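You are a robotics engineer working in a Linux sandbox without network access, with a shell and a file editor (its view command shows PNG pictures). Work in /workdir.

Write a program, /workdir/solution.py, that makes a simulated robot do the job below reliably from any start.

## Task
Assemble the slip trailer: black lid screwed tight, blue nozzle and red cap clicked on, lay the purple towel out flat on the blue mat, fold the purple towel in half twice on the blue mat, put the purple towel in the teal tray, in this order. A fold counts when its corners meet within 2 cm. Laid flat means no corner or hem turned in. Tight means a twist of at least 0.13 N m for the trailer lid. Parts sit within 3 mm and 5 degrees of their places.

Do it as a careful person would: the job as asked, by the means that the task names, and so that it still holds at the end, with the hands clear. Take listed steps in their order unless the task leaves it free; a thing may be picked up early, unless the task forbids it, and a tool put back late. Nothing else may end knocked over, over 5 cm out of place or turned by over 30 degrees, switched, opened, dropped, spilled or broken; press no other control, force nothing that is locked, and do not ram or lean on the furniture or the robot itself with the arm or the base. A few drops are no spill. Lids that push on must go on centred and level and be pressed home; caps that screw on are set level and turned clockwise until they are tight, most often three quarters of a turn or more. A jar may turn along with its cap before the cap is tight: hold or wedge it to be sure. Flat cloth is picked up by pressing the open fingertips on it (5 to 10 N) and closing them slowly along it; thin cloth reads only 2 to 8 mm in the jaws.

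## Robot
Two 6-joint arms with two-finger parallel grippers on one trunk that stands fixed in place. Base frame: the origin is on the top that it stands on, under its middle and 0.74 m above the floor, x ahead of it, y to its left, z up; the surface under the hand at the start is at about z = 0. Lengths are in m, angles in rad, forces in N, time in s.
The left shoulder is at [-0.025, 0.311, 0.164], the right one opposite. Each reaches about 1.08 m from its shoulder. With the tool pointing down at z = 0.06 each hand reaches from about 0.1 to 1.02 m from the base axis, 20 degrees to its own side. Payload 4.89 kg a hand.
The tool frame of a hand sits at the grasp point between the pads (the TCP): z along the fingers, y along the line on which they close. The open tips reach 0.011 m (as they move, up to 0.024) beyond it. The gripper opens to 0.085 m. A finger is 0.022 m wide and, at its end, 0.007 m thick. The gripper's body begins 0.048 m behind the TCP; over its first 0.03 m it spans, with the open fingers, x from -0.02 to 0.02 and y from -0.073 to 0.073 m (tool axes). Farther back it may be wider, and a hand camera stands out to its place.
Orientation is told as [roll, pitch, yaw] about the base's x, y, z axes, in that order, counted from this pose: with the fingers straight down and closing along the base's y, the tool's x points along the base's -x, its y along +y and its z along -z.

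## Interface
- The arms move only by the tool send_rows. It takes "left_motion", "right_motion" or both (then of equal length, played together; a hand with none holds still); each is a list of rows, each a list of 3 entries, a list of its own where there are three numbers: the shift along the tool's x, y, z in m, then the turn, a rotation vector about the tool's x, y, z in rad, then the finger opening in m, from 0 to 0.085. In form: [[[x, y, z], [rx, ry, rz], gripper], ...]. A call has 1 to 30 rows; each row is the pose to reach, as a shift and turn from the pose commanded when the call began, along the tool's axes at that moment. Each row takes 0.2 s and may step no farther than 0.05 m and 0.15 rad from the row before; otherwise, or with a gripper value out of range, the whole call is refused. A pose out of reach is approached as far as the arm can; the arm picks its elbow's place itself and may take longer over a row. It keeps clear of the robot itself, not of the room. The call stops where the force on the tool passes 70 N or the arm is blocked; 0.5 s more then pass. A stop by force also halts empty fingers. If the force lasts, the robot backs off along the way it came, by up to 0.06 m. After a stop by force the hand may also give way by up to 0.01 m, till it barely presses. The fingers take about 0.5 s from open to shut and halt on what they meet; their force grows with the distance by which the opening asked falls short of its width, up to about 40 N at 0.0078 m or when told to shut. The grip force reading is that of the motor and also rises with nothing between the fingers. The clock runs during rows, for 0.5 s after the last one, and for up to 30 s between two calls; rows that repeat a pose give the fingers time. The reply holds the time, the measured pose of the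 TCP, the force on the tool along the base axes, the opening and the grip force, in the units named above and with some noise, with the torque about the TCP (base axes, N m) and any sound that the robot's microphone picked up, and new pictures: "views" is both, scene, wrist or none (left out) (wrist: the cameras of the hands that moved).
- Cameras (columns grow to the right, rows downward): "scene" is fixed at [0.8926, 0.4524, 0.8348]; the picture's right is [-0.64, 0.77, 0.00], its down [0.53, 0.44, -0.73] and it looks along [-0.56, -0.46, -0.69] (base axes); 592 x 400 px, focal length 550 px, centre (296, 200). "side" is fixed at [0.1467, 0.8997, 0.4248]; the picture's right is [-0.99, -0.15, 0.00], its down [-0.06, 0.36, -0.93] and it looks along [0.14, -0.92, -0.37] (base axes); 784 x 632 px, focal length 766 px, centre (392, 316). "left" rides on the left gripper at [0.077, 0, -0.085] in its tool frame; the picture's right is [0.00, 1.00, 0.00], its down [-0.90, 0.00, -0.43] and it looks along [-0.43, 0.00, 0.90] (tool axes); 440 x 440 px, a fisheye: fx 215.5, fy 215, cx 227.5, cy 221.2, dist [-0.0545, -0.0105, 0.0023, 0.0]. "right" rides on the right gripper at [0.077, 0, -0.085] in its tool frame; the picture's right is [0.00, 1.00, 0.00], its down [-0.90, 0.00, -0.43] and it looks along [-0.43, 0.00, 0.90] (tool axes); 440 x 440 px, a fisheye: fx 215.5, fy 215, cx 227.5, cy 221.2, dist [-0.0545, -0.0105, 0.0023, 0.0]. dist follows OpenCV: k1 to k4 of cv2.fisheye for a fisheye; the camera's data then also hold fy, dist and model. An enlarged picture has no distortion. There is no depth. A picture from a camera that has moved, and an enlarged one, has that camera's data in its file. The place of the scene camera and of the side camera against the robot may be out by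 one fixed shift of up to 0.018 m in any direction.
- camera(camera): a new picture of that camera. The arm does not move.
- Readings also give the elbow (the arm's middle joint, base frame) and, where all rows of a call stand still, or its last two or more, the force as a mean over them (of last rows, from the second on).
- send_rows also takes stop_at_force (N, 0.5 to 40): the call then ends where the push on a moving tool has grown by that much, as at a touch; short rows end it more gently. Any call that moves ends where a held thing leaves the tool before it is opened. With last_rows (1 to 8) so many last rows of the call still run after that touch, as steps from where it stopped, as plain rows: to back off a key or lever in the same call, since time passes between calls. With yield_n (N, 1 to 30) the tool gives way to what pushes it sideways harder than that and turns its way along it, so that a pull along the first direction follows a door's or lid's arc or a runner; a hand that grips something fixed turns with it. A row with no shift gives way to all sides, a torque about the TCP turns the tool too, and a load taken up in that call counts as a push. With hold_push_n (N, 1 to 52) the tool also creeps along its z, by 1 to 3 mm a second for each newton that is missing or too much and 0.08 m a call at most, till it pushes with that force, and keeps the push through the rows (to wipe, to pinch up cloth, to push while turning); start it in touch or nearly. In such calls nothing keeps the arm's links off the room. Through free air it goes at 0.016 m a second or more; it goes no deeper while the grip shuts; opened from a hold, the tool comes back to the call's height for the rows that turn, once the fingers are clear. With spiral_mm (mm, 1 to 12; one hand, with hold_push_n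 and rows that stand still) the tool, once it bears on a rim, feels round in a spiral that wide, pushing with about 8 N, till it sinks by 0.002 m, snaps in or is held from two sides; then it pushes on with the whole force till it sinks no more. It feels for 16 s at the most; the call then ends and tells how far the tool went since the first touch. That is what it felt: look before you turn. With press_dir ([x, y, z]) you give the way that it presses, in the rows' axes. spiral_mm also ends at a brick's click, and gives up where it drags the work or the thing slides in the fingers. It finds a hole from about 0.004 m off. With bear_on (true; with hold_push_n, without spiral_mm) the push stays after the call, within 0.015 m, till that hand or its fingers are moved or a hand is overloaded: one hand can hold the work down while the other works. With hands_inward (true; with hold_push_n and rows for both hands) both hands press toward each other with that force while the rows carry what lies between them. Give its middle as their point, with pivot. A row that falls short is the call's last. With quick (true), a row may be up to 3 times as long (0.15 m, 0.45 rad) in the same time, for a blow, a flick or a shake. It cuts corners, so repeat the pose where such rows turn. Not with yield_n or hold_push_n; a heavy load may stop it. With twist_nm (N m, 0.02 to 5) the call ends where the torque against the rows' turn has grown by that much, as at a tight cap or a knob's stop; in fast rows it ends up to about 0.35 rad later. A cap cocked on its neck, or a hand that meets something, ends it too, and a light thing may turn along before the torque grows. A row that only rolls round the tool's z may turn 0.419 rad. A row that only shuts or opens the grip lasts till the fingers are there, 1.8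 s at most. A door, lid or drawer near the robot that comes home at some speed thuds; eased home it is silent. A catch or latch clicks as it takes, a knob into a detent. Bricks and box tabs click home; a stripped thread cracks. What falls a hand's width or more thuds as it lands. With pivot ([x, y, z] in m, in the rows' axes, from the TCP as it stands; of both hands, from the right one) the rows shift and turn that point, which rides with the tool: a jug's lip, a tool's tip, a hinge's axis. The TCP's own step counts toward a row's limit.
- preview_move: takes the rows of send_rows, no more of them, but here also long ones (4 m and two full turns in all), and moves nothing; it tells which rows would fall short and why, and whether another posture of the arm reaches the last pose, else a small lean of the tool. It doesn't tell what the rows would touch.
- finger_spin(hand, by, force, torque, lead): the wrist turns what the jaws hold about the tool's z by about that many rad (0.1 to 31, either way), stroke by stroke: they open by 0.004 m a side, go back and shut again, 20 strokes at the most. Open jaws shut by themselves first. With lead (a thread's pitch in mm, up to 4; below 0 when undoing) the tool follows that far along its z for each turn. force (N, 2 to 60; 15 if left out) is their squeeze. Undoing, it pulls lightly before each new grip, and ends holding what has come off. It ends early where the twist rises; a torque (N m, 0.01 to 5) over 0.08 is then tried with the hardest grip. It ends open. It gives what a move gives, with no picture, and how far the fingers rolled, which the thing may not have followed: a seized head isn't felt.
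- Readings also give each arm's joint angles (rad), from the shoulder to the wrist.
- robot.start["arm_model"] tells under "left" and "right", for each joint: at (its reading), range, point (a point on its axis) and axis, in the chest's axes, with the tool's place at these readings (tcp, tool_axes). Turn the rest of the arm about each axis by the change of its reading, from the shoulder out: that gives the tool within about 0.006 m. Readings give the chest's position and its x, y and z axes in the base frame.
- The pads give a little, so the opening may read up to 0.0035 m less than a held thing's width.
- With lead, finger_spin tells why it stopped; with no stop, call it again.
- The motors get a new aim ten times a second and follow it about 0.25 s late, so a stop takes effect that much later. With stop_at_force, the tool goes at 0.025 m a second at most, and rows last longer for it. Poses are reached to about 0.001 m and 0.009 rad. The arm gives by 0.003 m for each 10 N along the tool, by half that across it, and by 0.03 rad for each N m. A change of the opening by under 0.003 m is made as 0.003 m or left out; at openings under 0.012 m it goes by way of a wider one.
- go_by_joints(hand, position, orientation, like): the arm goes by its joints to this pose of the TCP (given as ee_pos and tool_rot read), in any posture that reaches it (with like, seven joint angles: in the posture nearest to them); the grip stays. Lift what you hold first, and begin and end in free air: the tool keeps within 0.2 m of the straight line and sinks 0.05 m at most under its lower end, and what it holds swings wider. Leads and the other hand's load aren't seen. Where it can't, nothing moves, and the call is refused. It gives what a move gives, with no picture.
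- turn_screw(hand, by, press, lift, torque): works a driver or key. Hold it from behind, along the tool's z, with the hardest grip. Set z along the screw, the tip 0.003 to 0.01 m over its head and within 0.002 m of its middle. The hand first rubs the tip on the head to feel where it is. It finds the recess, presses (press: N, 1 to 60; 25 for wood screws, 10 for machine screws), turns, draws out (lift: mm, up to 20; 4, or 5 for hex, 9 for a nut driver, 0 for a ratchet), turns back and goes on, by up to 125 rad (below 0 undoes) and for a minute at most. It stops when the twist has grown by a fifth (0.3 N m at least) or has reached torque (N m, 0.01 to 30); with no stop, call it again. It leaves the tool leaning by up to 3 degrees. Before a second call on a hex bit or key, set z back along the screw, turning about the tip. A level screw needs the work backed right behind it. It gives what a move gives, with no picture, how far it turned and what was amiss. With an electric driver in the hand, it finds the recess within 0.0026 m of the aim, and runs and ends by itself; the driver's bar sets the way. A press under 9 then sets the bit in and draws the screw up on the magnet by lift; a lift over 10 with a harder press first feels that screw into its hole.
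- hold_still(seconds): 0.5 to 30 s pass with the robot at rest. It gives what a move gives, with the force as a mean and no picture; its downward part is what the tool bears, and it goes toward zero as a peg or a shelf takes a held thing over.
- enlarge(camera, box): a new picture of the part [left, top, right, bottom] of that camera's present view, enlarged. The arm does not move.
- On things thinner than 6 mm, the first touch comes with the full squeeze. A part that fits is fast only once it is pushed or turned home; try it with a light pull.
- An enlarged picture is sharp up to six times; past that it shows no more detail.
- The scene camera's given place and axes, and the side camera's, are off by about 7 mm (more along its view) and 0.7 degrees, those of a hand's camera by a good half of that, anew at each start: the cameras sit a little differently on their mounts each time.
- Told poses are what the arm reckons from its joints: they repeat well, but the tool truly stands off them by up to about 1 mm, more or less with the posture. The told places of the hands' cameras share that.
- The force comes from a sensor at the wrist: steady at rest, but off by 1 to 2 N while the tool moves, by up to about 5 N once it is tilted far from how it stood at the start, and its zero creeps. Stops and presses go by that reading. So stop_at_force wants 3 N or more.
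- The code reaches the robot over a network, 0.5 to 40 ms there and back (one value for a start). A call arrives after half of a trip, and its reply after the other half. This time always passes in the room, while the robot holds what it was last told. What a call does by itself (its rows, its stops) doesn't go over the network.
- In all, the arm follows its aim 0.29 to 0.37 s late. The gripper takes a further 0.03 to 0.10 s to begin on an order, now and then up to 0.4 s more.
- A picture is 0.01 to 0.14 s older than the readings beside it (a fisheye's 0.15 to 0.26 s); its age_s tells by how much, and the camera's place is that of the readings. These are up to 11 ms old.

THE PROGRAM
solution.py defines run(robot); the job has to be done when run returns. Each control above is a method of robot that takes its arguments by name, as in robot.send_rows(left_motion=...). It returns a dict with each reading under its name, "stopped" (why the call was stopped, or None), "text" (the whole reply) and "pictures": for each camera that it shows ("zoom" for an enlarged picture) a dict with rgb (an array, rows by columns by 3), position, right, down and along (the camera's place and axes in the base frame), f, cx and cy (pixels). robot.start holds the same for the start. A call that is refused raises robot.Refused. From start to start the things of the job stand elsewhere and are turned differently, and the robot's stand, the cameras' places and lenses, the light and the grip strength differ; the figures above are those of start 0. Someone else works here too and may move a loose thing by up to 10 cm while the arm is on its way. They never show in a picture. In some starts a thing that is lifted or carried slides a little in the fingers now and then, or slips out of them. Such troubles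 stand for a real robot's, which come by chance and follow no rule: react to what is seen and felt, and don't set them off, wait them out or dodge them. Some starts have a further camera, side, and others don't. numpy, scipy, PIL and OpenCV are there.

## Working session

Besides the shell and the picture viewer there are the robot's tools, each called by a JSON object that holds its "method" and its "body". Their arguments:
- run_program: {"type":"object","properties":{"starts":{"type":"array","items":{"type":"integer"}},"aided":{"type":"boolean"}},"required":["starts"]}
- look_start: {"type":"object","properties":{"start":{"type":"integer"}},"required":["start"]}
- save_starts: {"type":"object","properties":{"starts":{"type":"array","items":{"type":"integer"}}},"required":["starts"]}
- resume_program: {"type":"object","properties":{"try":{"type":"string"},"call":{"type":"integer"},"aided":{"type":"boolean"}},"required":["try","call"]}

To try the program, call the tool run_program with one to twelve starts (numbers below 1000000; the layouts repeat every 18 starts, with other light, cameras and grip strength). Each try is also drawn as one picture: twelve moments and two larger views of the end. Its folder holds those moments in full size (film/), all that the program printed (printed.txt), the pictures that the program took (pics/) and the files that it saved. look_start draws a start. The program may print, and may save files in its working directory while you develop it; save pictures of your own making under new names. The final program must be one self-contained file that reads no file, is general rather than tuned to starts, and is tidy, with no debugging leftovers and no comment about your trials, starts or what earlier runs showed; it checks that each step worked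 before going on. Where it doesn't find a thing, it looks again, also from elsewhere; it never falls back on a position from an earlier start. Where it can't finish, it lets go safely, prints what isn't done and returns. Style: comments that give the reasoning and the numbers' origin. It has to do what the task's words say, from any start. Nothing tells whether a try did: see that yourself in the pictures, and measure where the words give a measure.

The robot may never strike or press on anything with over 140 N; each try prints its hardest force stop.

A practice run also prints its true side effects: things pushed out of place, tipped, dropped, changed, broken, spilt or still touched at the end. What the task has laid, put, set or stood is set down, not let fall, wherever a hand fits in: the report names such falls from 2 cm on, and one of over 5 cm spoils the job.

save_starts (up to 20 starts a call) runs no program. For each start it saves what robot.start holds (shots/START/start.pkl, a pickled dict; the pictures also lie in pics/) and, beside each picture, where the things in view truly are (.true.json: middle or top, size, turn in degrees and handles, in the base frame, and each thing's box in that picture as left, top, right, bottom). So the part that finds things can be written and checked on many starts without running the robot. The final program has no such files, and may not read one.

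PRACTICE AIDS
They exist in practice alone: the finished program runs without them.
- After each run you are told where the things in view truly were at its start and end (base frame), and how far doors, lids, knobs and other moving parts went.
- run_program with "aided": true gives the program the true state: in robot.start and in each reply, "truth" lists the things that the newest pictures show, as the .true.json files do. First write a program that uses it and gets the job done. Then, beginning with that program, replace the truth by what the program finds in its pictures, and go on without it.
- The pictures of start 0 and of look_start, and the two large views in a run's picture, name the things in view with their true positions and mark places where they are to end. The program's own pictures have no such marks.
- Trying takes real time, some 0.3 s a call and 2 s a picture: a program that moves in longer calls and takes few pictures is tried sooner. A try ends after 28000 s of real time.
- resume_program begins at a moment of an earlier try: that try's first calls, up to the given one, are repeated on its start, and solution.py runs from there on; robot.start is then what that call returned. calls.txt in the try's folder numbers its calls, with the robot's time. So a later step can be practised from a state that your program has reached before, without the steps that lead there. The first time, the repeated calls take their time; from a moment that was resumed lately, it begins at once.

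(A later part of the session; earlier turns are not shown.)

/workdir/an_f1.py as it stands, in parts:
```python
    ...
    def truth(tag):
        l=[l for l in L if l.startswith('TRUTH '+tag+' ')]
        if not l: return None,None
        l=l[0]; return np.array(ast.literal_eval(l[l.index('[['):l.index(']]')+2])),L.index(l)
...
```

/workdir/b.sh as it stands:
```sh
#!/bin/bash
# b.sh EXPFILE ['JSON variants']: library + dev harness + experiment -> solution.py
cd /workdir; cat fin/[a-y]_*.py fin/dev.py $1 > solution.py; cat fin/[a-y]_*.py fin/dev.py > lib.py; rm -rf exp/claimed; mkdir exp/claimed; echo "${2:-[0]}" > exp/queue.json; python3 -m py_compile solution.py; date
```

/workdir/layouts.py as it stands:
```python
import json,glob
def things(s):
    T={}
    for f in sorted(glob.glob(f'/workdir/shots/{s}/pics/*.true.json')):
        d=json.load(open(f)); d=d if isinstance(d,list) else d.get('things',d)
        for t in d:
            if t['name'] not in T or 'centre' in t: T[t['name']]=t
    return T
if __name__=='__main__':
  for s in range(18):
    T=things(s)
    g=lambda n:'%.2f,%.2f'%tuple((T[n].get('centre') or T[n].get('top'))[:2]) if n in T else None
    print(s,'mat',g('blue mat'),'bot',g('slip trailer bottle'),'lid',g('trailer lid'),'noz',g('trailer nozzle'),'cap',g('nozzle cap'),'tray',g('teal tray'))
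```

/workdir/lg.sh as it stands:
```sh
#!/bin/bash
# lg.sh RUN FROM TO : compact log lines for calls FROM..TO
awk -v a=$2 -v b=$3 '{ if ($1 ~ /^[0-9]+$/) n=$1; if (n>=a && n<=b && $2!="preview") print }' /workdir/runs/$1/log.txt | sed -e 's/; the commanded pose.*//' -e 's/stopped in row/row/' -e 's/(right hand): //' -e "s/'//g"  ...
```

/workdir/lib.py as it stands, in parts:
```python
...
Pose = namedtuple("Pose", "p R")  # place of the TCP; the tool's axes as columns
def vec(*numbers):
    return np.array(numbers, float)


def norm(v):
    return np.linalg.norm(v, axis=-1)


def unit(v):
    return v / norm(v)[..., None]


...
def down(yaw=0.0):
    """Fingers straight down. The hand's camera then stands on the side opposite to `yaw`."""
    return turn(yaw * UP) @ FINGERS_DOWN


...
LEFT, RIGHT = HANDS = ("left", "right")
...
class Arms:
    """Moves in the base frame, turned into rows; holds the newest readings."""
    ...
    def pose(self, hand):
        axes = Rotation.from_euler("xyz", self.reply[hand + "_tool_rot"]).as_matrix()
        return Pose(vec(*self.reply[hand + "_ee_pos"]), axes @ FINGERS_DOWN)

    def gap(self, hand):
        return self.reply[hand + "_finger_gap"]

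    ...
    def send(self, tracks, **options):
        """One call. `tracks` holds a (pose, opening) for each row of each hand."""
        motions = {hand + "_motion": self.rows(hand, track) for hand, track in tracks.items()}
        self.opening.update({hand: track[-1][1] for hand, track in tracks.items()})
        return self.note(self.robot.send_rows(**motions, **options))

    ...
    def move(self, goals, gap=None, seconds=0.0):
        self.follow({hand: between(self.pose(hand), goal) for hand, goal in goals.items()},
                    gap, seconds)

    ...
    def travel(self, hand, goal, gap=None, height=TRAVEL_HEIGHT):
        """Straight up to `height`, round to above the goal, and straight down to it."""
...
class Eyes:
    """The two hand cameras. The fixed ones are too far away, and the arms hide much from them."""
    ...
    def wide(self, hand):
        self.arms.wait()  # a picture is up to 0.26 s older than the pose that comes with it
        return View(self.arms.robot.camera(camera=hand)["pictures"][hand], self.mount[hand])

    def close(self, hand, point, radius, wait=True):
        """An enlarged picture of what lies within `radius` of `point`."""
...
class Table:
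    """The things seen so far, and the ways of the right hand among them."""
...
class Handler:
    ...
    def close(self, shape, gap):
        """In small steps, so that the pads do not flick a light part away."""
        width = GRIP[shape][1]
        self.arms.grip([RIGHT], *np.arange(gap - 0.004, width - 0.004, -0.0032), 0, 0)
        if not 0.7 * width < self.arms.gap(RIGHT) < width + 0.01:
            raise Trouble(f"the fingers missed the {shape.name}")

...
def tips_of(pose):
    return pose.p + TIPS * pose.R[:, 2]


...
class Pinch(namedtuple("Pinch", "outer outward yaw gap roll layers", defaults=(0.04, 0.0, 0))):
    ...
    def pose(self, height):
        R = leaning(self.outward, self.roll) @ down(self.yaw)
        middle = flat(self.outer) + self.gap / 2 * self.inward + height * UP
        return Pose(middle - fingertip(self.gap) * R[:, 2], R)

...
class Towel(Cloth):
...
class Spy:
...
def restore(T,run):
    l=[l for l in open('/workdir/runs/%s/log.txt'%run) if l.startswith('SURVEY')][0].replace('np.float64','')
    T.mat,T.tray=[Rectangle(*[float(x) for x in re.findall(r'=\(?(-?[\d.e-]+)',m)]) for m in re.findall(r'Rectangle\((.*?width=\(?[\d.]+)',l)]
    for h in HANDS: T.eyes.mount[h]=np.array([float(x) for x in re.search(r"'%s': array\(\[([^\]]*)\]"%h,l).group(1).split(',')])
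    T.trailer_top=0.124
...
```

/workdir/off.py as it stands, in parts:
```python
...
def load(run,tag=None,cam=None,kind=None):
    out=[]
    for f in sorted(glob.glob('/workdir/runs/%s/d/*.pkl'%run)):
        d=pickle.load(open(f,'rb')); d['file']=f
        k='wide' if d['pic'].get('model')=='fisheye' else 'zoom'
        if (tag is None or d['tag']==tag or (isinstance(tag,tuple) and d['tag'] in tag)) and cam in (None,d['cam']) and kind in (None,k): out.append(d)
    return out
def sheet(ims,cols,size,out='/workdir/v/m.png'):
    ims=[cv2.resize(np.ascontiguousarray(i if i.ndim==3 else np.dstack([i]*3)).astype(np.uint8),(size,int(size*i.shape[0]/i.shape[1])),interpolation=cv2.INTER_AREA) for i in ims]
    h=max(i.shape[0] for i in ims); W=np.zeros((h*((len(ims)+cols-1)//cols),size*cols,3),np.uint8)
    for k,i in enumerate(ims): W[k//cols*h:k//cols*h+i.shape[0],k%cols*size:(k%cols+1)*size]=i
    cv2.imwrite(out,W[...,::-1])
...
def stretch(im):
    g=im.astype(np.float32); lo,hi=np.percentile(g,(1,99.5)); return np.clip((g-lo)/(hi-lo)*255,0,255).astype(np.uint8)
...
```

View /workdir/runs/070_start70/film.png

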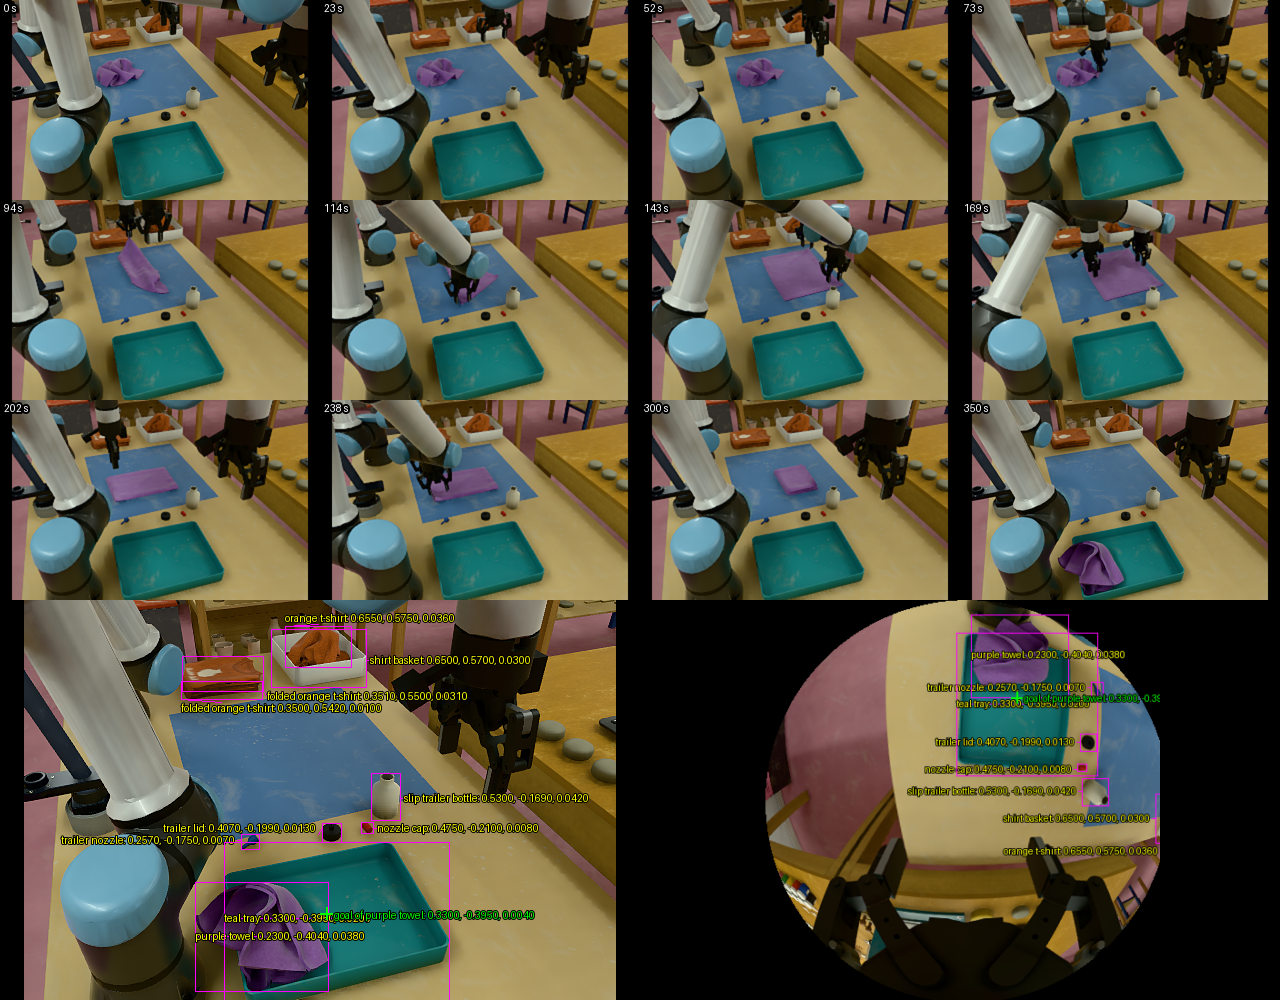

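```bash
cd /workdir && ./lg.sh 070_start65 57 64; echo; ./lg.sh 062_start44 62 82 | cut -c1-150; cat > /tmp/h1.py <<'E'
from off import *
ims=[]
for run,lo,hi in (('070_start65',60,66),('070_start64',60,66),('062_start44',76,100)):
    for d in load(run,kind='wide'):
        n=int(d['file'][-7:-4])
        if lo<=n<=hi: ims.append(d['pic']['rgb']); print(run,n,d['cam'],d['truth']['purple towel']['own_corners'])
sheet(ims[:6],3,440)
E
python3 /tmp/h1.py
```

```text
57 l t 109.4 [.349,.3469,.0354] [-.003,.002,1.567] F [1.5,.2,.5] T [-.09,.11,-.02] gap .004 24.6 
57 r t 109.4 [.3493,-.0875,.0338] [-.002,-.005,-1.571] F [.3,.2,.4] T [-.2,.31,-.12] gap .0076 14.8 
58 r t 11.7 [.3492,-.0876,.0337] [.005,-.009,-1.573] F [-.1,.1,.3] T [-.19,.05,-.07] gap .0407 .1 
59 r t 112.4 [.3493,-.0887,.1829] [.005,-.009,-1.573] F [-.2,.6,-1.1] T [-.17,.02,-.08] gap .0407 .1 
60 r t 113.2 [.3489,-.0887,.2002] [.005,-.009,-1.573] F [-.1,1.3,-1.0] T [-.23,.06,-.1] gap .0407 .0 
61 r t 116.3 [.4678,.0473,.251] [.005,.0,-.492] F [-.4,-.4,-.2] T [.05,-.07,-.05] gap .0403 .1 
63 camera {camera: right} flat
PEAK [.6545 .033  .    ] [.5752 .0431 .    ] .45259269865623525
64 r t 119.2 [.6261,.0256,.1999] [.0,.001,-.827] F [-.6,.6,-.6] T [-.04,.0,-.02] gap .0403 .0 

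63 camera {camera: right} flat
PEAK [.5514 .0658 .    ] [.5759 .0611 .    ] .37753776824658164
64 r t 118.1 [.522,.0637,.1992] [-.004,-.005,-1.002] F [.1,-.3,.7] T [.04,.04,.0] gap .0396 .0 
65 r t 119.1 [.5221,.0642,.1173] [-.003,-.003,-1.0] F [-.9,-.7,.5] T [.1,-.11,.01] gap .0396 .1 
66 r t 12.9 [.5224,.0643,.0389] [-.003,-.002,-1.002] F [.2,-.6,.7] T [.08,.03,.02] gap .0396 .1 
67 r t 121.9 [.522,.0635,.0367] [-.002,-.002,-1.002] F [.0,-.2,1.1] T [.02,.0,.01] gap .0396 .0 
68 r t 123.5 [.5218,.0632,.0261] [-.004,-.002,-1.0] F [-.5,-.7,2.4] T [.07,-.02,.01] gap .04 .0 {stop_at_force: 3.0}
    >> ["row 5 the force on the tool changed by as much as was asked
69 r t 126.3 [.5074,.0547,.0274] [.009,.003,-1.004] F [2.5,2.0,8.5] T [.17,.15,-.03] gap .0041 39.5 {hold_push_n: 10}
PINCH [(.0041,39.5)]
70 l t 129.9 [.3065,.3307,.3398] [.005,-.004,.798] F [.5,-1.0,-.2] T [.03,.16,.18] gap .0048 39.7 
70 r t 129.9 [.296,-.019,.3377] [-.005,-.007,-1.567] F [-.2,1.2,.5] T [.08,-.01,.09] gap .0041 39.7 
71 l t 131.8 [.3063,.3308,.29] [.004,-.004,.798] F [.4,-1.0,.6] T [.04,.12,.21] gap .0048 39.5 
71 r t 131.8 [.2957,-.019,.2899] [-.005,-.007,-1.567] F [-.6,1.5,-.4] T [.02,-.09,.12] gap .0041 39.7 
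72 l t 138.0 [.6059,.3259,.0463] [.004,-.005,.785] F [.0,-.7,.6] T [.12,.11,.19] gap .0048 4.0 
72 r t 138.0 [.5954,-.021,.0456] [-.005,-.007,-1.567] F [-.8,.5,.5] T [.06,-.08,.1] gap .0041 39.9 
73 l t 139.2 [.6059,.326,.0462] [.003,.002,.787] F [-.5,.0,.9] T [.07,-.06,.04] gap .0396 .1 
73 r t 139.2 [.5953,-.021,.0455] [-.005,-.007,-1.567] F [-.6,-.4,.6] T [.03,-.07,.01] gap .04 .0 
74 l t 14.8 [.6058,.3255,.1967] [.003,.002,.787] F [.4,.0,-.2] T [.09,.07,.03] gap .0396 .1 
74 r t 14.8 [.5955,-.0202,.1961] [-.005,-.007,-1.567] F [.4,-.3,-.2] T [.03,.06,-.01] gap .04 .0 
75 r t 145.2 [.4493,-.4994,.3312] [-.002,.002,.0] F [.4,.4,.6] T [-.05,.07,.0] gap .0851 .0 
76 l t 147.6 [.556,.1449,.2945] [.005,-.002,.002] F [.6,.6,-.2] T [.02,.04,.09] gap .0844 .0 
78 camera {camera: left} flat
80 enlarge {camera: left,box: [209,218,262,271]} flat
82 enlarge {camera: left,box: [143,0,193,50]} flat
070_start65 63 right [[0.486, 0.052, 0.252], [0.496, 0.153, 0.007], [0.349, 0.37, 0.019], [0.467, 0.008, 0.005]]
070_start64 64 right [[0.312, -0.211, 0.012], [0.536, 0.112, 0.007], [0.33, 0.271, 0.017], [0.539, -0.058, 0.015]]
062_start44 78 left [[0.414, 0.012, 0.003], [0.578, 0.157, 0.059], [0.578, 0.176, 0.297], [0.679, 0.091, 0.006]]
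062_start44 91 left [[0.376, 0.383, 0.003], [0.52, 0.188, 0.082], [0.518, 0.205, 0.32], [0.553, 0.264, 0.003]]
```

View /workdir/v/m.png

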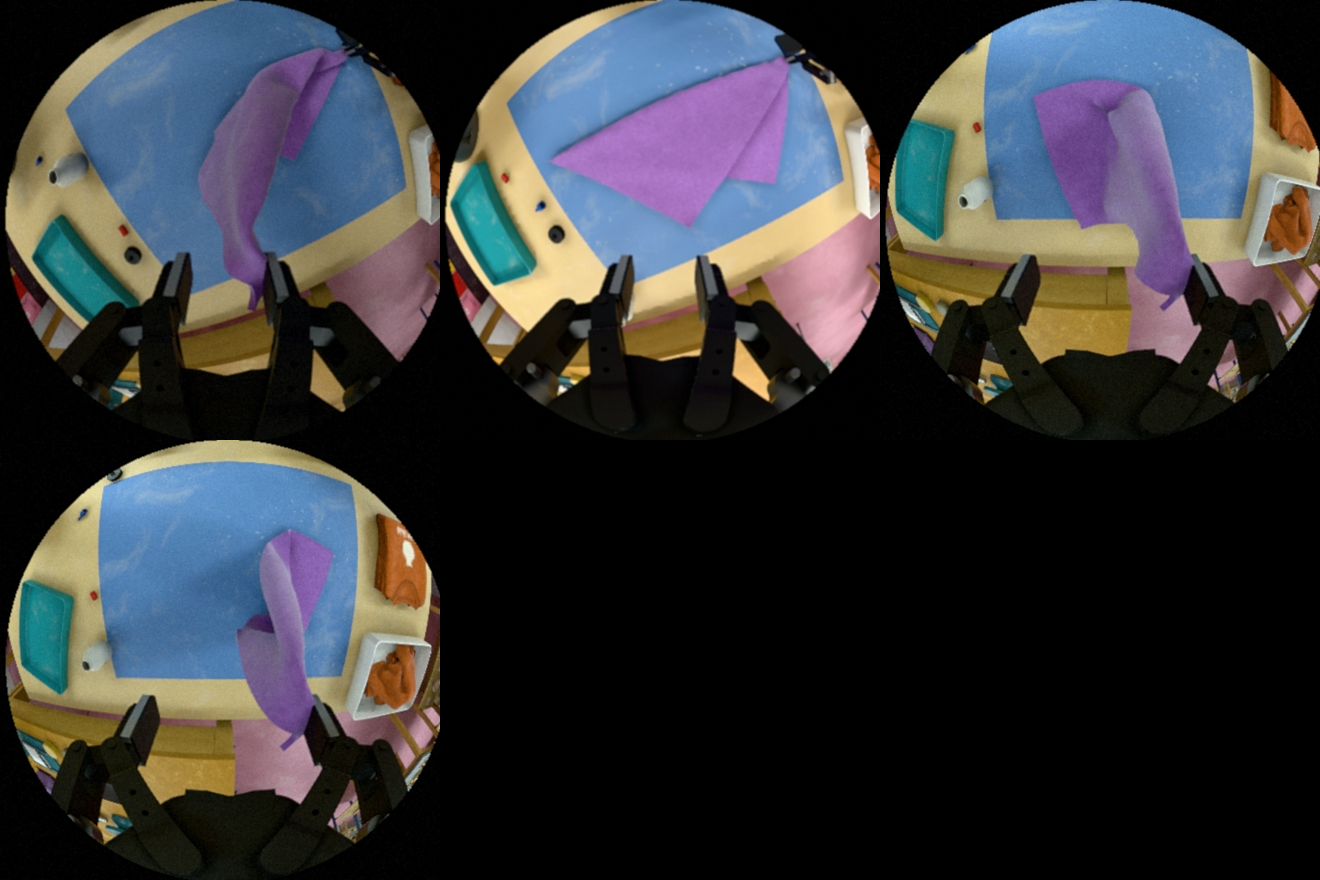

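```bash
cd /workdir && cat exp/f7.py | head -20; cat > exp/h1.py <<'E'
V={}
def run(robot):
    r=Spy(robot); a=Arms(r); e=Eyes(a); T=Table(a,e); W=Towel(T); restore(T,'070_start65')
    def st(tag):
        r.tag=tag; e.wide(RIGHT); C=np.array(r.truth['purple towel']['own_corners']); print(tag,C.round(3).tolist(),a.pose(RIGHT).p.round(3),a.reply['right_contact_force'],a.reply['left_contact_force'],a.gap(LEFT))
    st('start')
    p=a.pose(RIGHT)
    for k in range(1,9):
        goal=Pose(p.p+k*vec(0,-0.008,0.012),p.R)
        s=a.send({RIGHT:[(goal,0.04)]*3}); print(k,s,a.reply['right_contact_force'],a.reply['left_contact_force'],round(norm(a.pose(RIGHT).p-a.pose(LEFT).p),3))
        if k%2==0: st('pull%d'%k)
E
./b.sh exp/h1.py
```

```text
V={}
def run(robot):
    r=Spy(robot); a=Arms(r); v=claim(); p=a.pose(LEFT).p; ahead=unit(flat(-a.pose(LEFT).R[:,2])); ahead=X
    def hk(tag):
        r.camera(camera='scene'); C=1e3*np.array(r.truth['purple towel']['own_corners']); print(tag,'D',(C[0]-1e3*flat(p)).round(),'C',(C[1]-1e3*flat(p)).round(),'BA %d CD %d DA %d'%(C[2,0]-C[3,0],C[1,0]-C[0,0],C[0,0]-C[3,0]))
    g=v['g']*1e-3; upper=leaning(ahead,0.9)@-ahead
    if v.get('keep'): a.send({h:[(Pose(a.pose(h).p+upper*(x-0.008)/2,a.pose(h).R),x) for x in (0.02,g,g)] for h in HANDS})
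    else: a.send({h:[(raised(a.pose(h),0.006),g)]*2 for h in HANDS})
    hk('open')
    w=vec(v['w'][0],0,v['w'][1])*1e-3
    a.shift(HANDS,w*0.3,seconds=0.8); hk('third')
    a.shift(HANDS,w*0.7,seconds=1.2); a.shift(HANDS,0.1*UP); hk('end')
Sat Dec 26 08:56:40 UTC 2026
```

{"method": "resume_program", "body": {"try": "070_start65", "call": 59, "aided": true}}

```text
start 65: the program ran to its end; ended at 128 s after 18 calls; force stops 0; side effects: club towel is still touched; picture: runs/071_start65/film.png
truly, at the start (base frame, m): slip trailer bottle middle [0.305, -0.176, 0.042], turned -87.0 degrees; trailer lid middle [0.515, -0.187, 0.013], turned -126.0 degrees; trailer nozzle middle [0.213, -0.283, 0.007], turned -98.0 degrees; nozzle cap middle [0.462, -0.167, 0.008], turned 176.0 degrees; purple towel middle [0.3, 0.172, 0.021], its own corners [[0.219, 0.154, 0.003], [0.323, 0.248, 0.004], [0.432, 0.155, 0.003], [0.239, 0.074, 0.003]], 29% lying open; blue mat top [0.42, 0.125, 0.0], turned -90.0 degrees; teal tray top [0.499, -0.397, 0.004], turned -87.0 degrees; teal tray middle [0.499, -0.397, 0.02], turned 3.0 degrees
truly, at the end (base frame, m): slip trailer bottle middle [0.305, -0.176, 0.042], turned -87.0 degrees; trailer lid middle [0.515, -0.187, 0.013], turned -126.0 degrees; trailer nozzle middle [0.213, -0.283, 0.007], turned -98.0 degrees; nozzle cap middle [0.462, -0.167, 0.008], turned 176.0 degrees; purple towel middle [0.361, 0.087, 0.122], its own corners [[0.359, -0.165, 0.276], [0.385, 0.102, 0.008], [0.35, 0.364, 0.021], [0.377, -0.015, 0.064]], 14% lying open; blue mat top [0.42, 0.125, 0.0], turned -90.0 degrees; teal tray top [0.499, -0.397, 0.004], turned -87.0 degrees; folded orange t-shirt middle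 [0.35, 0.542, 0.01], turned -91.0 degrees; folded orange t-shirt middle [0.351, 0.55, 0.031], turned -89.0 degrees; shirt basket middle [0.65, 0.57, 0.03], turned -90.0 degrees; orange t-shirt middle [0.655, 0.575, 0.036], its own corners (two of the hem, then the upper outer ends) [[0.585, 0.573, 0.006], [0.647, 0.574, 0.006], [0.685, 0.479, 0.005], [0.598, 0.655, 0.009]], the middle of its top edge [0.74, 0.577, 0.007], 19% lying open; teal tray middle [0.499, -0.397, 0.02], turned 3.0 degrees
start [[0.361, -0.104, 0.181], [0.509, 0.163, 0.007], [0.349, 0.37, 0.019], [0.472, 0.0, 0.013]] [ 0.349 -0.089  0.183] [-0.3, 0.5, -1.0] [1.3, -0.2, 0.7] 0.004
1 None [0.1, 1.7, -1.2] [1.5, -0.5, 0.3] 0.471
2 None [0.3, 2.0, -1.4] [1.2, -1.2, 0.8] 0.482
pull2 [[0.36, -0.12, 0.205], [0.481, 0.141, 0.007], [0.349, 0.37, 0.019], [0.436, -0.009, 0.006]] [ 0.349 -0.104  0.206] [0.0, 2.1, -1.3] [1.5, -1.0, 0.6] 0.004
3 None [-0.1, 3.3, -2.4] [1.3, -2.3, 1.1] 0.494
4 None [-0.2, 4.6, -2.8] [1.1, -3.8, 1.8] 0.504
pull4 [[0.36, -0.135, 0.229], [0.448, 0.125, 0.006], [0.349, 0.369, 0.019], [0.379, -0.009, 0.003]] [ 0.349 -0.12   0.23 ] [0.1, 4.6, -3.1] [1.3, -3.8, 1.8] 0.004
5 None [-0.6, 7.3, -4.2] [1.4, -7.0, 2.9] 0.516
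6 None [-0.3, 11.1, -6.4] [1.0, -10.6, 5.0] 0.527
pull6 [[0.359, -0.15, 0.253], [0.416, 0.116, 0.004], [0.349, 0.367, 0.02], [0.38, -0.009, 0.033]] [ 0.349 -0.136  0.254] [-0.2, 11.1, -6.3] [1.1, -11.1, 5.0] 0.004
7 None [-0.5, 16.2, -8.9] [0.8, -15.6, 7.5] 0.537
8 None [-0.2, 22.8, -13.0] [0.8, -22.1, 11.1] 0.547
pull8 [[0.359, -0.165, 0.276], [0.385, 0.102, 0.008], [0.35, 0.364, 0.021], [0.377, -0.015, 0.064]] [ 0.348 -0.151  0.278] [-0.7, 22.6, -13.0] [0.7, -22.0, 11.2] 0.004
```

```bash
cd /workdir && cat > exp/h1.py <<'E'
V={}
def run(robot):
    r=Spy(robot); a=Arms(r); e=Eyes(a); T=Table(a,e); W=Towel(T); restore(T,'070_start65')
    def st(tag):
        r.tag=tag; e.close(RIGHT,a.pose(RIGHT).p,0.04); C=np.array(r.truth['purple towel']['own_corners']); P=a.pose(RIGHT); print(tag,(1e3*P.R.T@(C[0]-P.p)).round().tolist(),P.p.round(3),a.gap(LEFT))
        return norm(C[0]-P.p)>0.06
    st('start')
    for yaw in (-math.pi,0):
        p=Pose(vec(0.349,-0.089,0.183),down(yaw)); a.travel(RIGHT,p,0.06,0.1); 
        if st('turned'): return
        for k in range(2,9):
            goal=Pose(p.p+k*vec(0,-0.008,0.012),p.R)
            s=a.send({RIGHT:[(goal,0.06)]*2}); print(k,s,a.reply['right_contact_force'],round(norm(a.pose(RIGHT).p-a.pose(LEFT).p),3))
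        if st('pulled'): return
        a.move({RIGHT:p})
E
./b.sh exp/h1.py
```

```text
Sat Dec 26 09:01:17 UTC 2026
```

{"method": "resume_program", "body": {"try": "070_start65", "call": 59, "aided": true}}

```text
start 65: the program ran to its end; ended at 156 s after 30 calls; force stops 0; side effects: club towel is still touched; picture: runs/072_start65/film.png
truly, at the start (base frame, m): slip trailer bottle middle [0.305, -0.176, 0.042], turned -87.0 degrees; trailer lid middle [0.515, -0.187, 0.013], turned -126.0 degrees; trailer nozzle middle [0.213, -0.283, 0.007], turned -98.0 degrees; nozzle cap middle [0.462, -0.167, 0.008], turned 176.0 degrees; purple towel middle [0.3, 0.172, 0.021], its own corners [[0.219, 0.154, 0.003], [0.323, 0.248, 0.004], [0.432, 0.155, 0.003], [0.239, 0.074, 0.003]], 29% lying open; blue mat top [0.42, 0.125, 0.0], turned -90.0 degrees; teal tray top [0.499, -0.397, 0.004], turned -87.0 degrees; teal tray middle [0.499, -0.397, 0.02], turned 3.0 degrees
truly, at the end (base frame, m): slip trailer bottle middle [0.305, -0.176, 0.042], turned -87.0 degrees; trailer lid middle [0.515, -0.187, 0.013], turned -126.0 degrees; trailer nozzle middle [0.213, -0.283, 0.007], turned -98.0 degrees; nozzle cap middle [0.462, -0.167, 0.008], turned 176.0 degrees; purple towel middle [0.365, 0.105, 0.057], its own corners [[0.351, -0.075, 0.19], [0.399, 0.112, 0.005], [0.349, 0.37, 0.018], [0.388, -0.016, 0.006]], 20% lying open; blue mat top [0.42, 0.125, 0.0], turned -90.0 degrees; teal tray top [0.499, -0.397, 0.004], turned -87.0 degrees; folded orange t-shirt middle [0.35, 0.542, 0.01], turned -91.0 degrees; folded orange t-shirt middle [0.351, 0.55, 0.031], turned -89.0 degrees; shirt basket middle [0.65, 0.57, 0.03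], turned -90.0 degrees; teal tray middle [0.499, -0.397, 0.02], turned 3.0 degrees; orange t-shirt middle [0.655, 0.575, 0.036], its own corners (two of the hem, then the upper outer ends) [[0.585, 0.573, 0.006], [0.647, 0.574, 0.006], [0.685, 0.479, 0.005], [0.598, 0.655, 0.009]], the middle of its top edge [0.74, 0.577, 0.007], 19% lying open
start [-15.0, 12.0, 2.0] [ 0.349 -0.089  0.183] 0.004
turned [-11.0, 25.0, -7.0] [ 0.35  -0.09   0.183] 0.004
2 None [0.2, 5.4, -2.7] 0.482
3 None [0.1, 8.0, -4.1] 0.493
4 None [0.1, 11.6, -5.8] 0.503
5 None [0.1, 16.1, -8.6] 0.513
6 None [0.2, 22.1, -11.3] 0.523
7 None [0.2, 29.3, -16.0] 0.533
8 None [0.7, 35.5, -19.0] 0.543
pulled [-5.0, 18.0, -10.0] [ 0.349 -0.151  0.278] 0.004
turned [0.0, 21.0, -4.0] [ 0.349 -0.089  0.182] 0.004
2 None [-0.3, 2.6, -1.4] 0.483
3 None [-0.6, 3.1, -2.1] 0.494
4 None [-0.4, 5.0, -2.7] 0.505
5 None [-0.3, 7.5, -4.1] 0.516
6 None [-0.8, 11.2, -6.5] 0.528
7 None [-0.7, 15.5, -8.4] 0.538
8 None [-0.6, 21.5, -12.3] 0.548
pulled [0.0, 20.0, -3.0] [ 0.349 -0.152  0.278] 0.004
```

```bash
cd /workdir && python3 -c "
from off import *
sheet([stretch(d['pic']['rgb']) for d in load('072_start65',kind='zoom')],3,440)"
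```

```text
(no output)
```

View /workdir/v/m.png

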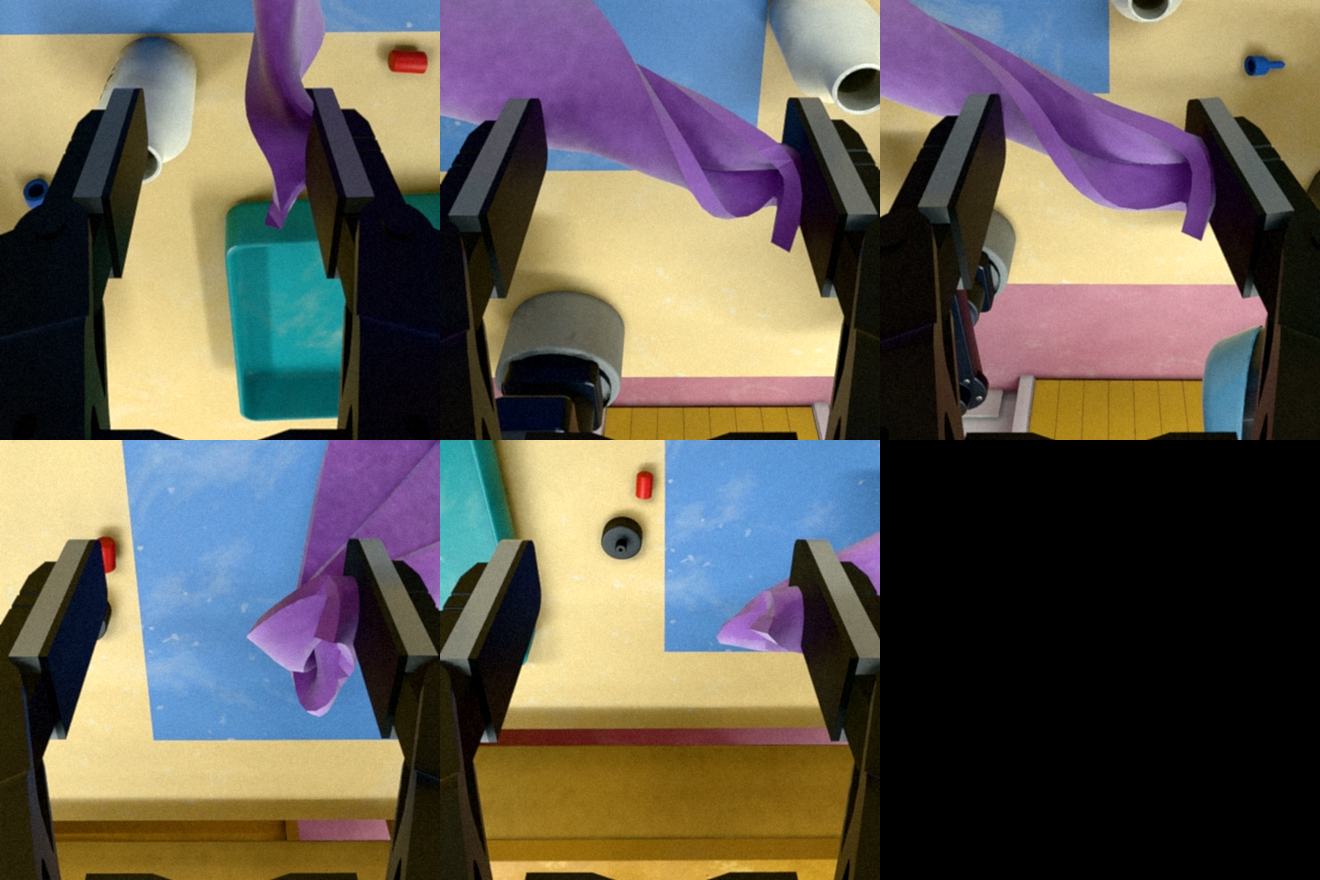

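```bash
cd /workdir && cat > exp/h1.py <<'E'
V={}
def run(robot):
    r=Spy(robot); a=Arms(r); e=Eyes(a); T=Table(a,e); W=Towel(T); restore(T,'070_start65')
    def st(tag):
        r.tag=tag; e.close(RIGHT,a.pose(RIGHT).p,0.04); C=np.array(r.truth['purple towel']['own_corners']); P=a.pose(RIGHT); print(tag,(1e3*P.R.T@(C[0]-P.p)).round().tolist(),P.p.round(3),a.gap(LEFT))
        return norm(C[0]-P.p)>0.06
    L=tips_of(a.pose(LEFT))
    def pull(p):
        u=unit(p.p-L)
        for d in np.arange(0.48,0.57,0.012):
            s=a.send({RIGHT:[(Pose(L+d*u,p.R),0.06)]*2}); F=norm(vec(*a.reply['right_contact_force'])); print(round(d,3),s,round(F),end=' | ')
            if F>40 or s: break
        return st('pulled')
    for yaw,p0 in ((math.pi/2,vec(0.349,-0.1,0.183)),(math.pi/2,vec(0.349,-0.125,0.04)),(math.pi/2,vec(0.45,0.08,0.39))):
        p=Pose(p0,down(yaw)); a.travel(RIGHT,Pose(vec(0.38,-0.05,0.2),down(0)),0.06,0.1); a.travel(RIGHT,p,0.06,0.03)
        if st('turned') or pull(p): return
        a.move({RIGHT:p})
E
./b.sh exp/h1.py
```

```text
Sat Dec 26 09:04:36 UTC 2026
```

{"method": "resume_program", "body": {"try": "070_start65", "call": 59, "aided": true}}

```text
start 65: the program ran to its end; ended at 174 s after 46 calls; force stops 0; side effects: club towel is still touched; picture: runs/073_start65/film.png
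truly, at the start (base frame, m): slip trailer bottle middle [0.305, -0.176, 0.042], turned -87.0 degrees; trailer lid middle [0.515, -0.187, 0.013], turned -126.0 degrees; trailer nozzle middle [0.213, -0.283, 0.007], turned -98.0 degrees; nozzle cap middle [0.462, -0.167, 0.008], turned 176.0 degrees; purple towel middle [0.3, 0.172, 0.021], its own corners [[0.219, 0.154, 0.003], [0.323, 0.248, 0.004], [0.432, 0.155, 0.003], [0.239, 0.074, 0.003]], 29% lying open; blue mat top [0.42, 0.125, 0.0], turned -90.0 degrees; teal tray top [0.499, -0.397, 0.004], turned -87.0 degrees; teal tray middle [0.499, -0.397, 0.02], turned 3.0 degrees
truly, at the end (base frame, m): slip trailer bottle middle [0.29, -0.241, 0.042], turned -117.0 degrees; trailer lid middle [0.515, -0.187, 0.013], turned -126.0 degrees; trailer nozzle middle [0.213, -0.283, 0.007], turned -98.0 degrees; nozzle cap middle [0.462, -0.167, 0.008], turned 176.0 degrees; purple towel middle [0.408, 0.186, 0.178], its own corners [[0.428, 0.071, 0.405], [0.45, 0.139, 0.045], [0.349, 0.37, 0.018], [0.447, 0.055, 0.179]], 13% lying open; blue mat top [0.42, 0.125, 0.0], turned -90.0 degrees; teal tray top [0.499, -0.397, 0.004], turned -87.0 degrees; folded orange t-shirt middle [0.35, 0.542, 0.01], turned -91.0 degrees; folded orange t-shirt middle [0.351, 0.55, 0.031], turned -89.0 degrees; shirt basket middle [0.65, 0.57, 0.03], turned -90.0 degrees; orange t-shirt middle [0.655, 0.575, 0.036], its own corners (two of the hem, then the upper outer ends) [[0.585, 0.573, 0.006], [0.647, 0.574, 0.006], [0.685, 0.479, 0.005], [0.598, 0.655, 0.009]], the middle of its top edge [0.74, 0.577, 0.007], 19% lying open
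turned [-12.0, 26.0, -6.0] [ 0.35  -0.1    0.182] 0.004
0.48 None 3 | 0.492 None 3 | 0.504 None 4 | 0.516 None 6 | 0.528 None 9 | 0.54 None 13 | 0.552 None 18 | 0.564 None 26 | pulled [-9.0, 25.0, -4.0] [ 0.349 -0.178  0.214] 0.004
turned [4.0, 27.0, -5.0] [ 0.349 -0.124  0.04 ] 0.004
0.48 None 2 | 0.492 None 2 | 0.504 None 4 | 0.516 None 6 | 0.528 None 9 | 0.54 None 13 | 0.552 None 19 | 0.564 None 26 | pulled [6.0, 25.0, -3.0] [ 0.349 -0.214  0.046] 0.004
turned [10.0, 27.0, -6.0] [0.449 0.08  0.39 ] 0.004
0.48 None 3 | 0.492 None 4 | 0.504 None 5 | 0.516 None 7 | 0.528 None 10 | 0.54 None 14 | 0.552 None 19 | 0.564 None 26 | pulled [5.0, 20.0, -4.0] [0.468 0.031 0.459] 0.004
```

```bash
cd /workdir && for d in runs/070_start* runs/063_start* runs/062_start*; do echo $(basename $d) $(grep "^PINCH" $d/log.txt | head -7 | sed -e 's/PINCH//' -e 's/0\.00/./g' -e 's/[][(), ]\+/ /g' | tr '\n' '|'); done; ./lg.sh 062_start44 36 61 | cut -c1-120 | grep -E "PINCH|hold_push|^5[5-9]"
```

```text
070_start62 .35 40.1 | .44 39.7 | .4 39.8 | .44 39.4 .44 39.6 | .79 30.7 .84 39.4 | 0.0196 4.5 |
070_start63 .35 33.7 | .43 34.6 | .43 33.6 | .43 33.5 .43 34.0 | .75 28.6 .84 28.8 | 0.0203 7.0 |
070_start64 .35 25.3 | .41 24.9 | .89 24.0 | .59 7.7 .49 24.7 | .84 24.8 .89 24.7 | 0.0208 4.8 |
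070_start65 .4 24.5 | .79 15.2 | .72 16.5 |
070_start66 .34 41.7 | .42 42.3 | .42 42.0 | .46 41.2 .46 41.6 | .76 33.3 .84 30.7 | 0.0167 14.4 |
070_start67 .36 43.7 | .4 43.9 | .57 7.2 | .44 43.9 .44 43.9 | .76 34.3 .88 43.7 | 0.0176 8.4 |
070_start68 .39 38.9 | .39 38.4 | .82 30.8 | .43 38.9 .43 38.9 | .74 35.2 .82 35.6 | 0.0199 6.4 |
070_start69 .36 37.0 | .4 24.8 | .79 25.4 | .43 37.3 .43 37.1 | .72 29.8 .84 23.7 | 0.0175 11.2 |
070_start70 .35 37.6 | .4 37.5 | .53 8.9 | .45 38.0 .45 37.8 | .8 28.1 .85 32.9 | 0.018 13.6 |
070_start71 .44 12.4 | .4 41.3 | .67 34.2 | .44 40.6 .44 40.6 | .76 33.4 .84 35.8 | 0.0176 8.5 |
070_start72 .4 31.7 | .44 31.8 | .44 19.6 | .6 8.2 .44 31.8 | .8 31.5 .8 25.5 | 0.0212 6.5 |
070_start73 .43 14.8 | .43 45.0 | .47 13.3 | .58 9.5 .43 45.5 | .72 35.3 .79 40.2 | 0.0191 6.0 |
063_start50 .36 31.2 | .41 30.7 | .43 18.6 | .43 30.2 .43 30.5 | .84 27.7 .91 30.8 | 0.0149 29.1 |
063_start51 .49 11.8 | .46 14.7 | .38 43.1 | .46 42.7 .46 43.3 | .73 37.6 .84 36.2 | 0.0185 11.4 |
063_start52 .44 11.3 | .4 43.2 | .4 42.5 | .44 42.7 .44 42.4 | .76 33.6 .8 41.6 | 0.0176 9.4 |
063_start53 .43 8.5 | .43 29.9 | .39 29.9 | .43 29.5 .47 29.8 | .9 27.0 .9 30.2 | 0.0137 28.6 |
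063_start54 .39 34.7 | .39 34.7 | .39 34.8 | .45 34.5 .45 34.7 | .76 28.4 .87 32.9 | 0.0176 8.6 |
063_start55 .41 26.7 | .41 26.3 | .41 26.8 | .48 26.8 .65 9.3 | .83 26.3 0.0139 25.0 | 0.0184 7.5 |
063_start56 .4 27.6 | .43 28.0 | .43 18.4 | .43 27.8 .63 8.8 | .89 28.2 .92 26.5 | 0.0182 8.6 |
063_start57 .47 9.7 | .4 38.9 | .4 39.3 | .45 38.5 .45 38.7 | .75 31.5 .85 30.8 | 0.0127 34.6 |
063_start58 .36 36.8 | .4 36.5 | .4 36.9 | .44 37.1 .6 9.4 | .8 31.4 .92 36.4 | 0.0128 33.1 |
063_start59 .51 9.7 | .41 41.6 | .48 12.4 | .44 42.0 .44 41.6 | .71 36.8 .85 18.7 | 0.0173 7.2 |
063_start60 .36 37.5 | .4 37.7 | .88 20.4 | .44 37.4 .44 38.6 | .8 31.6 .84 34.9 | 0.0181 9.4 |
063_start61 .39 24.5 | .45 24.8 | .45 24.6 | .6 7.1 .63 6.4 | .84 25.0 0.0123 22.8 | 0.0141 23.4 |
062_start36 .41 26.9 | .43 26.5 | .84 24.3 | .43 27.3 .49 27.3 | .81 25.4 .76 26.1 | 0.014 25.8 | .67 9.7 |
062_start37 .36 38.5 | .4 38.5 | .52 8.6 | .44 38.5 .44 38.8 | .8 26.7 .8 32.4 | 0.014 38.1 | .44 38.7 |
062_start38 .36 39.5 | .36 39.1 | .36 38.5 | .5 24.3 .36 39.1 | .4 38.6 | .4 23.8 | .53 8.5 |
062_start39 .4 41.3 | .4 40.8 | .4 40.8 | .44 40.2 .44 40.7 | .72 33.1 0.012 37.2 | 0.014 41.0 | .4 41.2 |
062_start40 .35 39.7 | .35 40.5 | .41 39.5 | .43 39.6 .43 40.2 | .75 32.5 .87 39.8 | 0.0119 38.5 | .41 39.8 |
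062_start41 .48 11.2 | .44 37.0 | .72 31.1 | .44 37.1 .44 37.2 | .84 25.4 .84 37.2 | 0.0128 36.8 | .44 37.0 |
062_start43 .41 28.1 | .41 27.9 | .77 26.5 | .44 27.9 .48 27.7 | .83 27.7 .88 25.5 | 0.0148 26.5 | .83 18.9 |
062_start44 .52 40.4 | .41 39.8 | .41 39.5 | .63 18.2 | .81 24.3 | .89 39.6 | 0.0129 35.9 |
062_start45 .48 12.3 | .39 41.9 | .39 41.9 | .44 42.1 .44 41.1 | .76 35.7 .87 41.7 | 0.012 41.6 | .39 42.2 |
062_start46 .41 31.0 | .6 14.9 | .43 31.4 | .43 31.3 .43 30.7 | .79 30.2 .89 15.7 | 0.0149 27.9 | .77 11.9 |
062_start47 .4 37.2 | .45 36.9 | .4 36.9 | .45 36.4 .45 36.5 | .8 34.0 .8 31.8 | 0.0132 37.0 | .4 36.2 |
062_start49 .36 33.7 | .36 33.5 | .43 20.7 | .43 34.2 .43 33.8 | .76 31.4 .89 33.9 | 0.0132 33.2 | .43 34.3 |
42 l t 7.2 [.4101,.2014,.0265] [.005,-.002,.188] F [-1.3,2.7,13.4] T [.2,.24,-.03] gap .0052 4.4 {hold_push_n: 10}
PINCH [(.0052,4.4)]
54 r t 10.1 [.4495,-.0155,.0265] [.001,.0,-1.557] F [1.6,.2,9.9] T [-.01,.1,.01] gap .0041 39.8 {hold_push_n: 10}
PINCH [(.0041,39.8)]
55 l t 103.1 [.5892,.3651,.2999] [-.002,.007,1.574] F [-.7,-.2,-.2] T [-.05,.05,-.18] gap .0048 39.9 
55 r t 103.1 [.5893,-.0705,.2958] [-.002,.0,-1.564] F [.0,.0,-.1] T [.05,.01,-.01] gap .0037 39.4 
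56 l t 105.0 [.5891,.3645,.2346] [-.002,.007,1.574] F [-.3,-.1,.6] T [-.06,.12,-.17] gap .0048 4.1 
56 r t 105.0 [.5893,-.0699,.2353] [.0,.0,-1.564] F [.1,-.9,.1] T [.15,-.01,.01] gap .0037 39.5 
57 l t 108.6 [.3497,.3649,.0354] [-.003,.005,1.575] F [.7,.0,.2] T [-.02,.21,-.14] gap .0048 4.2 
57 r t 108.6 [.3496,-.0691,.0354] [.0,.0,-1.564] F [.4,-.5,1.9] T [.12,.0,.02] gap .0037 39.6 
58 r t 109.8 [.3496,-.0691,.0353] [.0,.0,-1.572] F [.1,-1.0,.9] T [.15,.03,.01] gap .0396 .0 
59 r t 111.4 [.3496,-.069,.1852] [.002,.002,-1.572] F [-.5,-.8,-.4] T [.11,-.05,-.01] gap .0396 .0 
```

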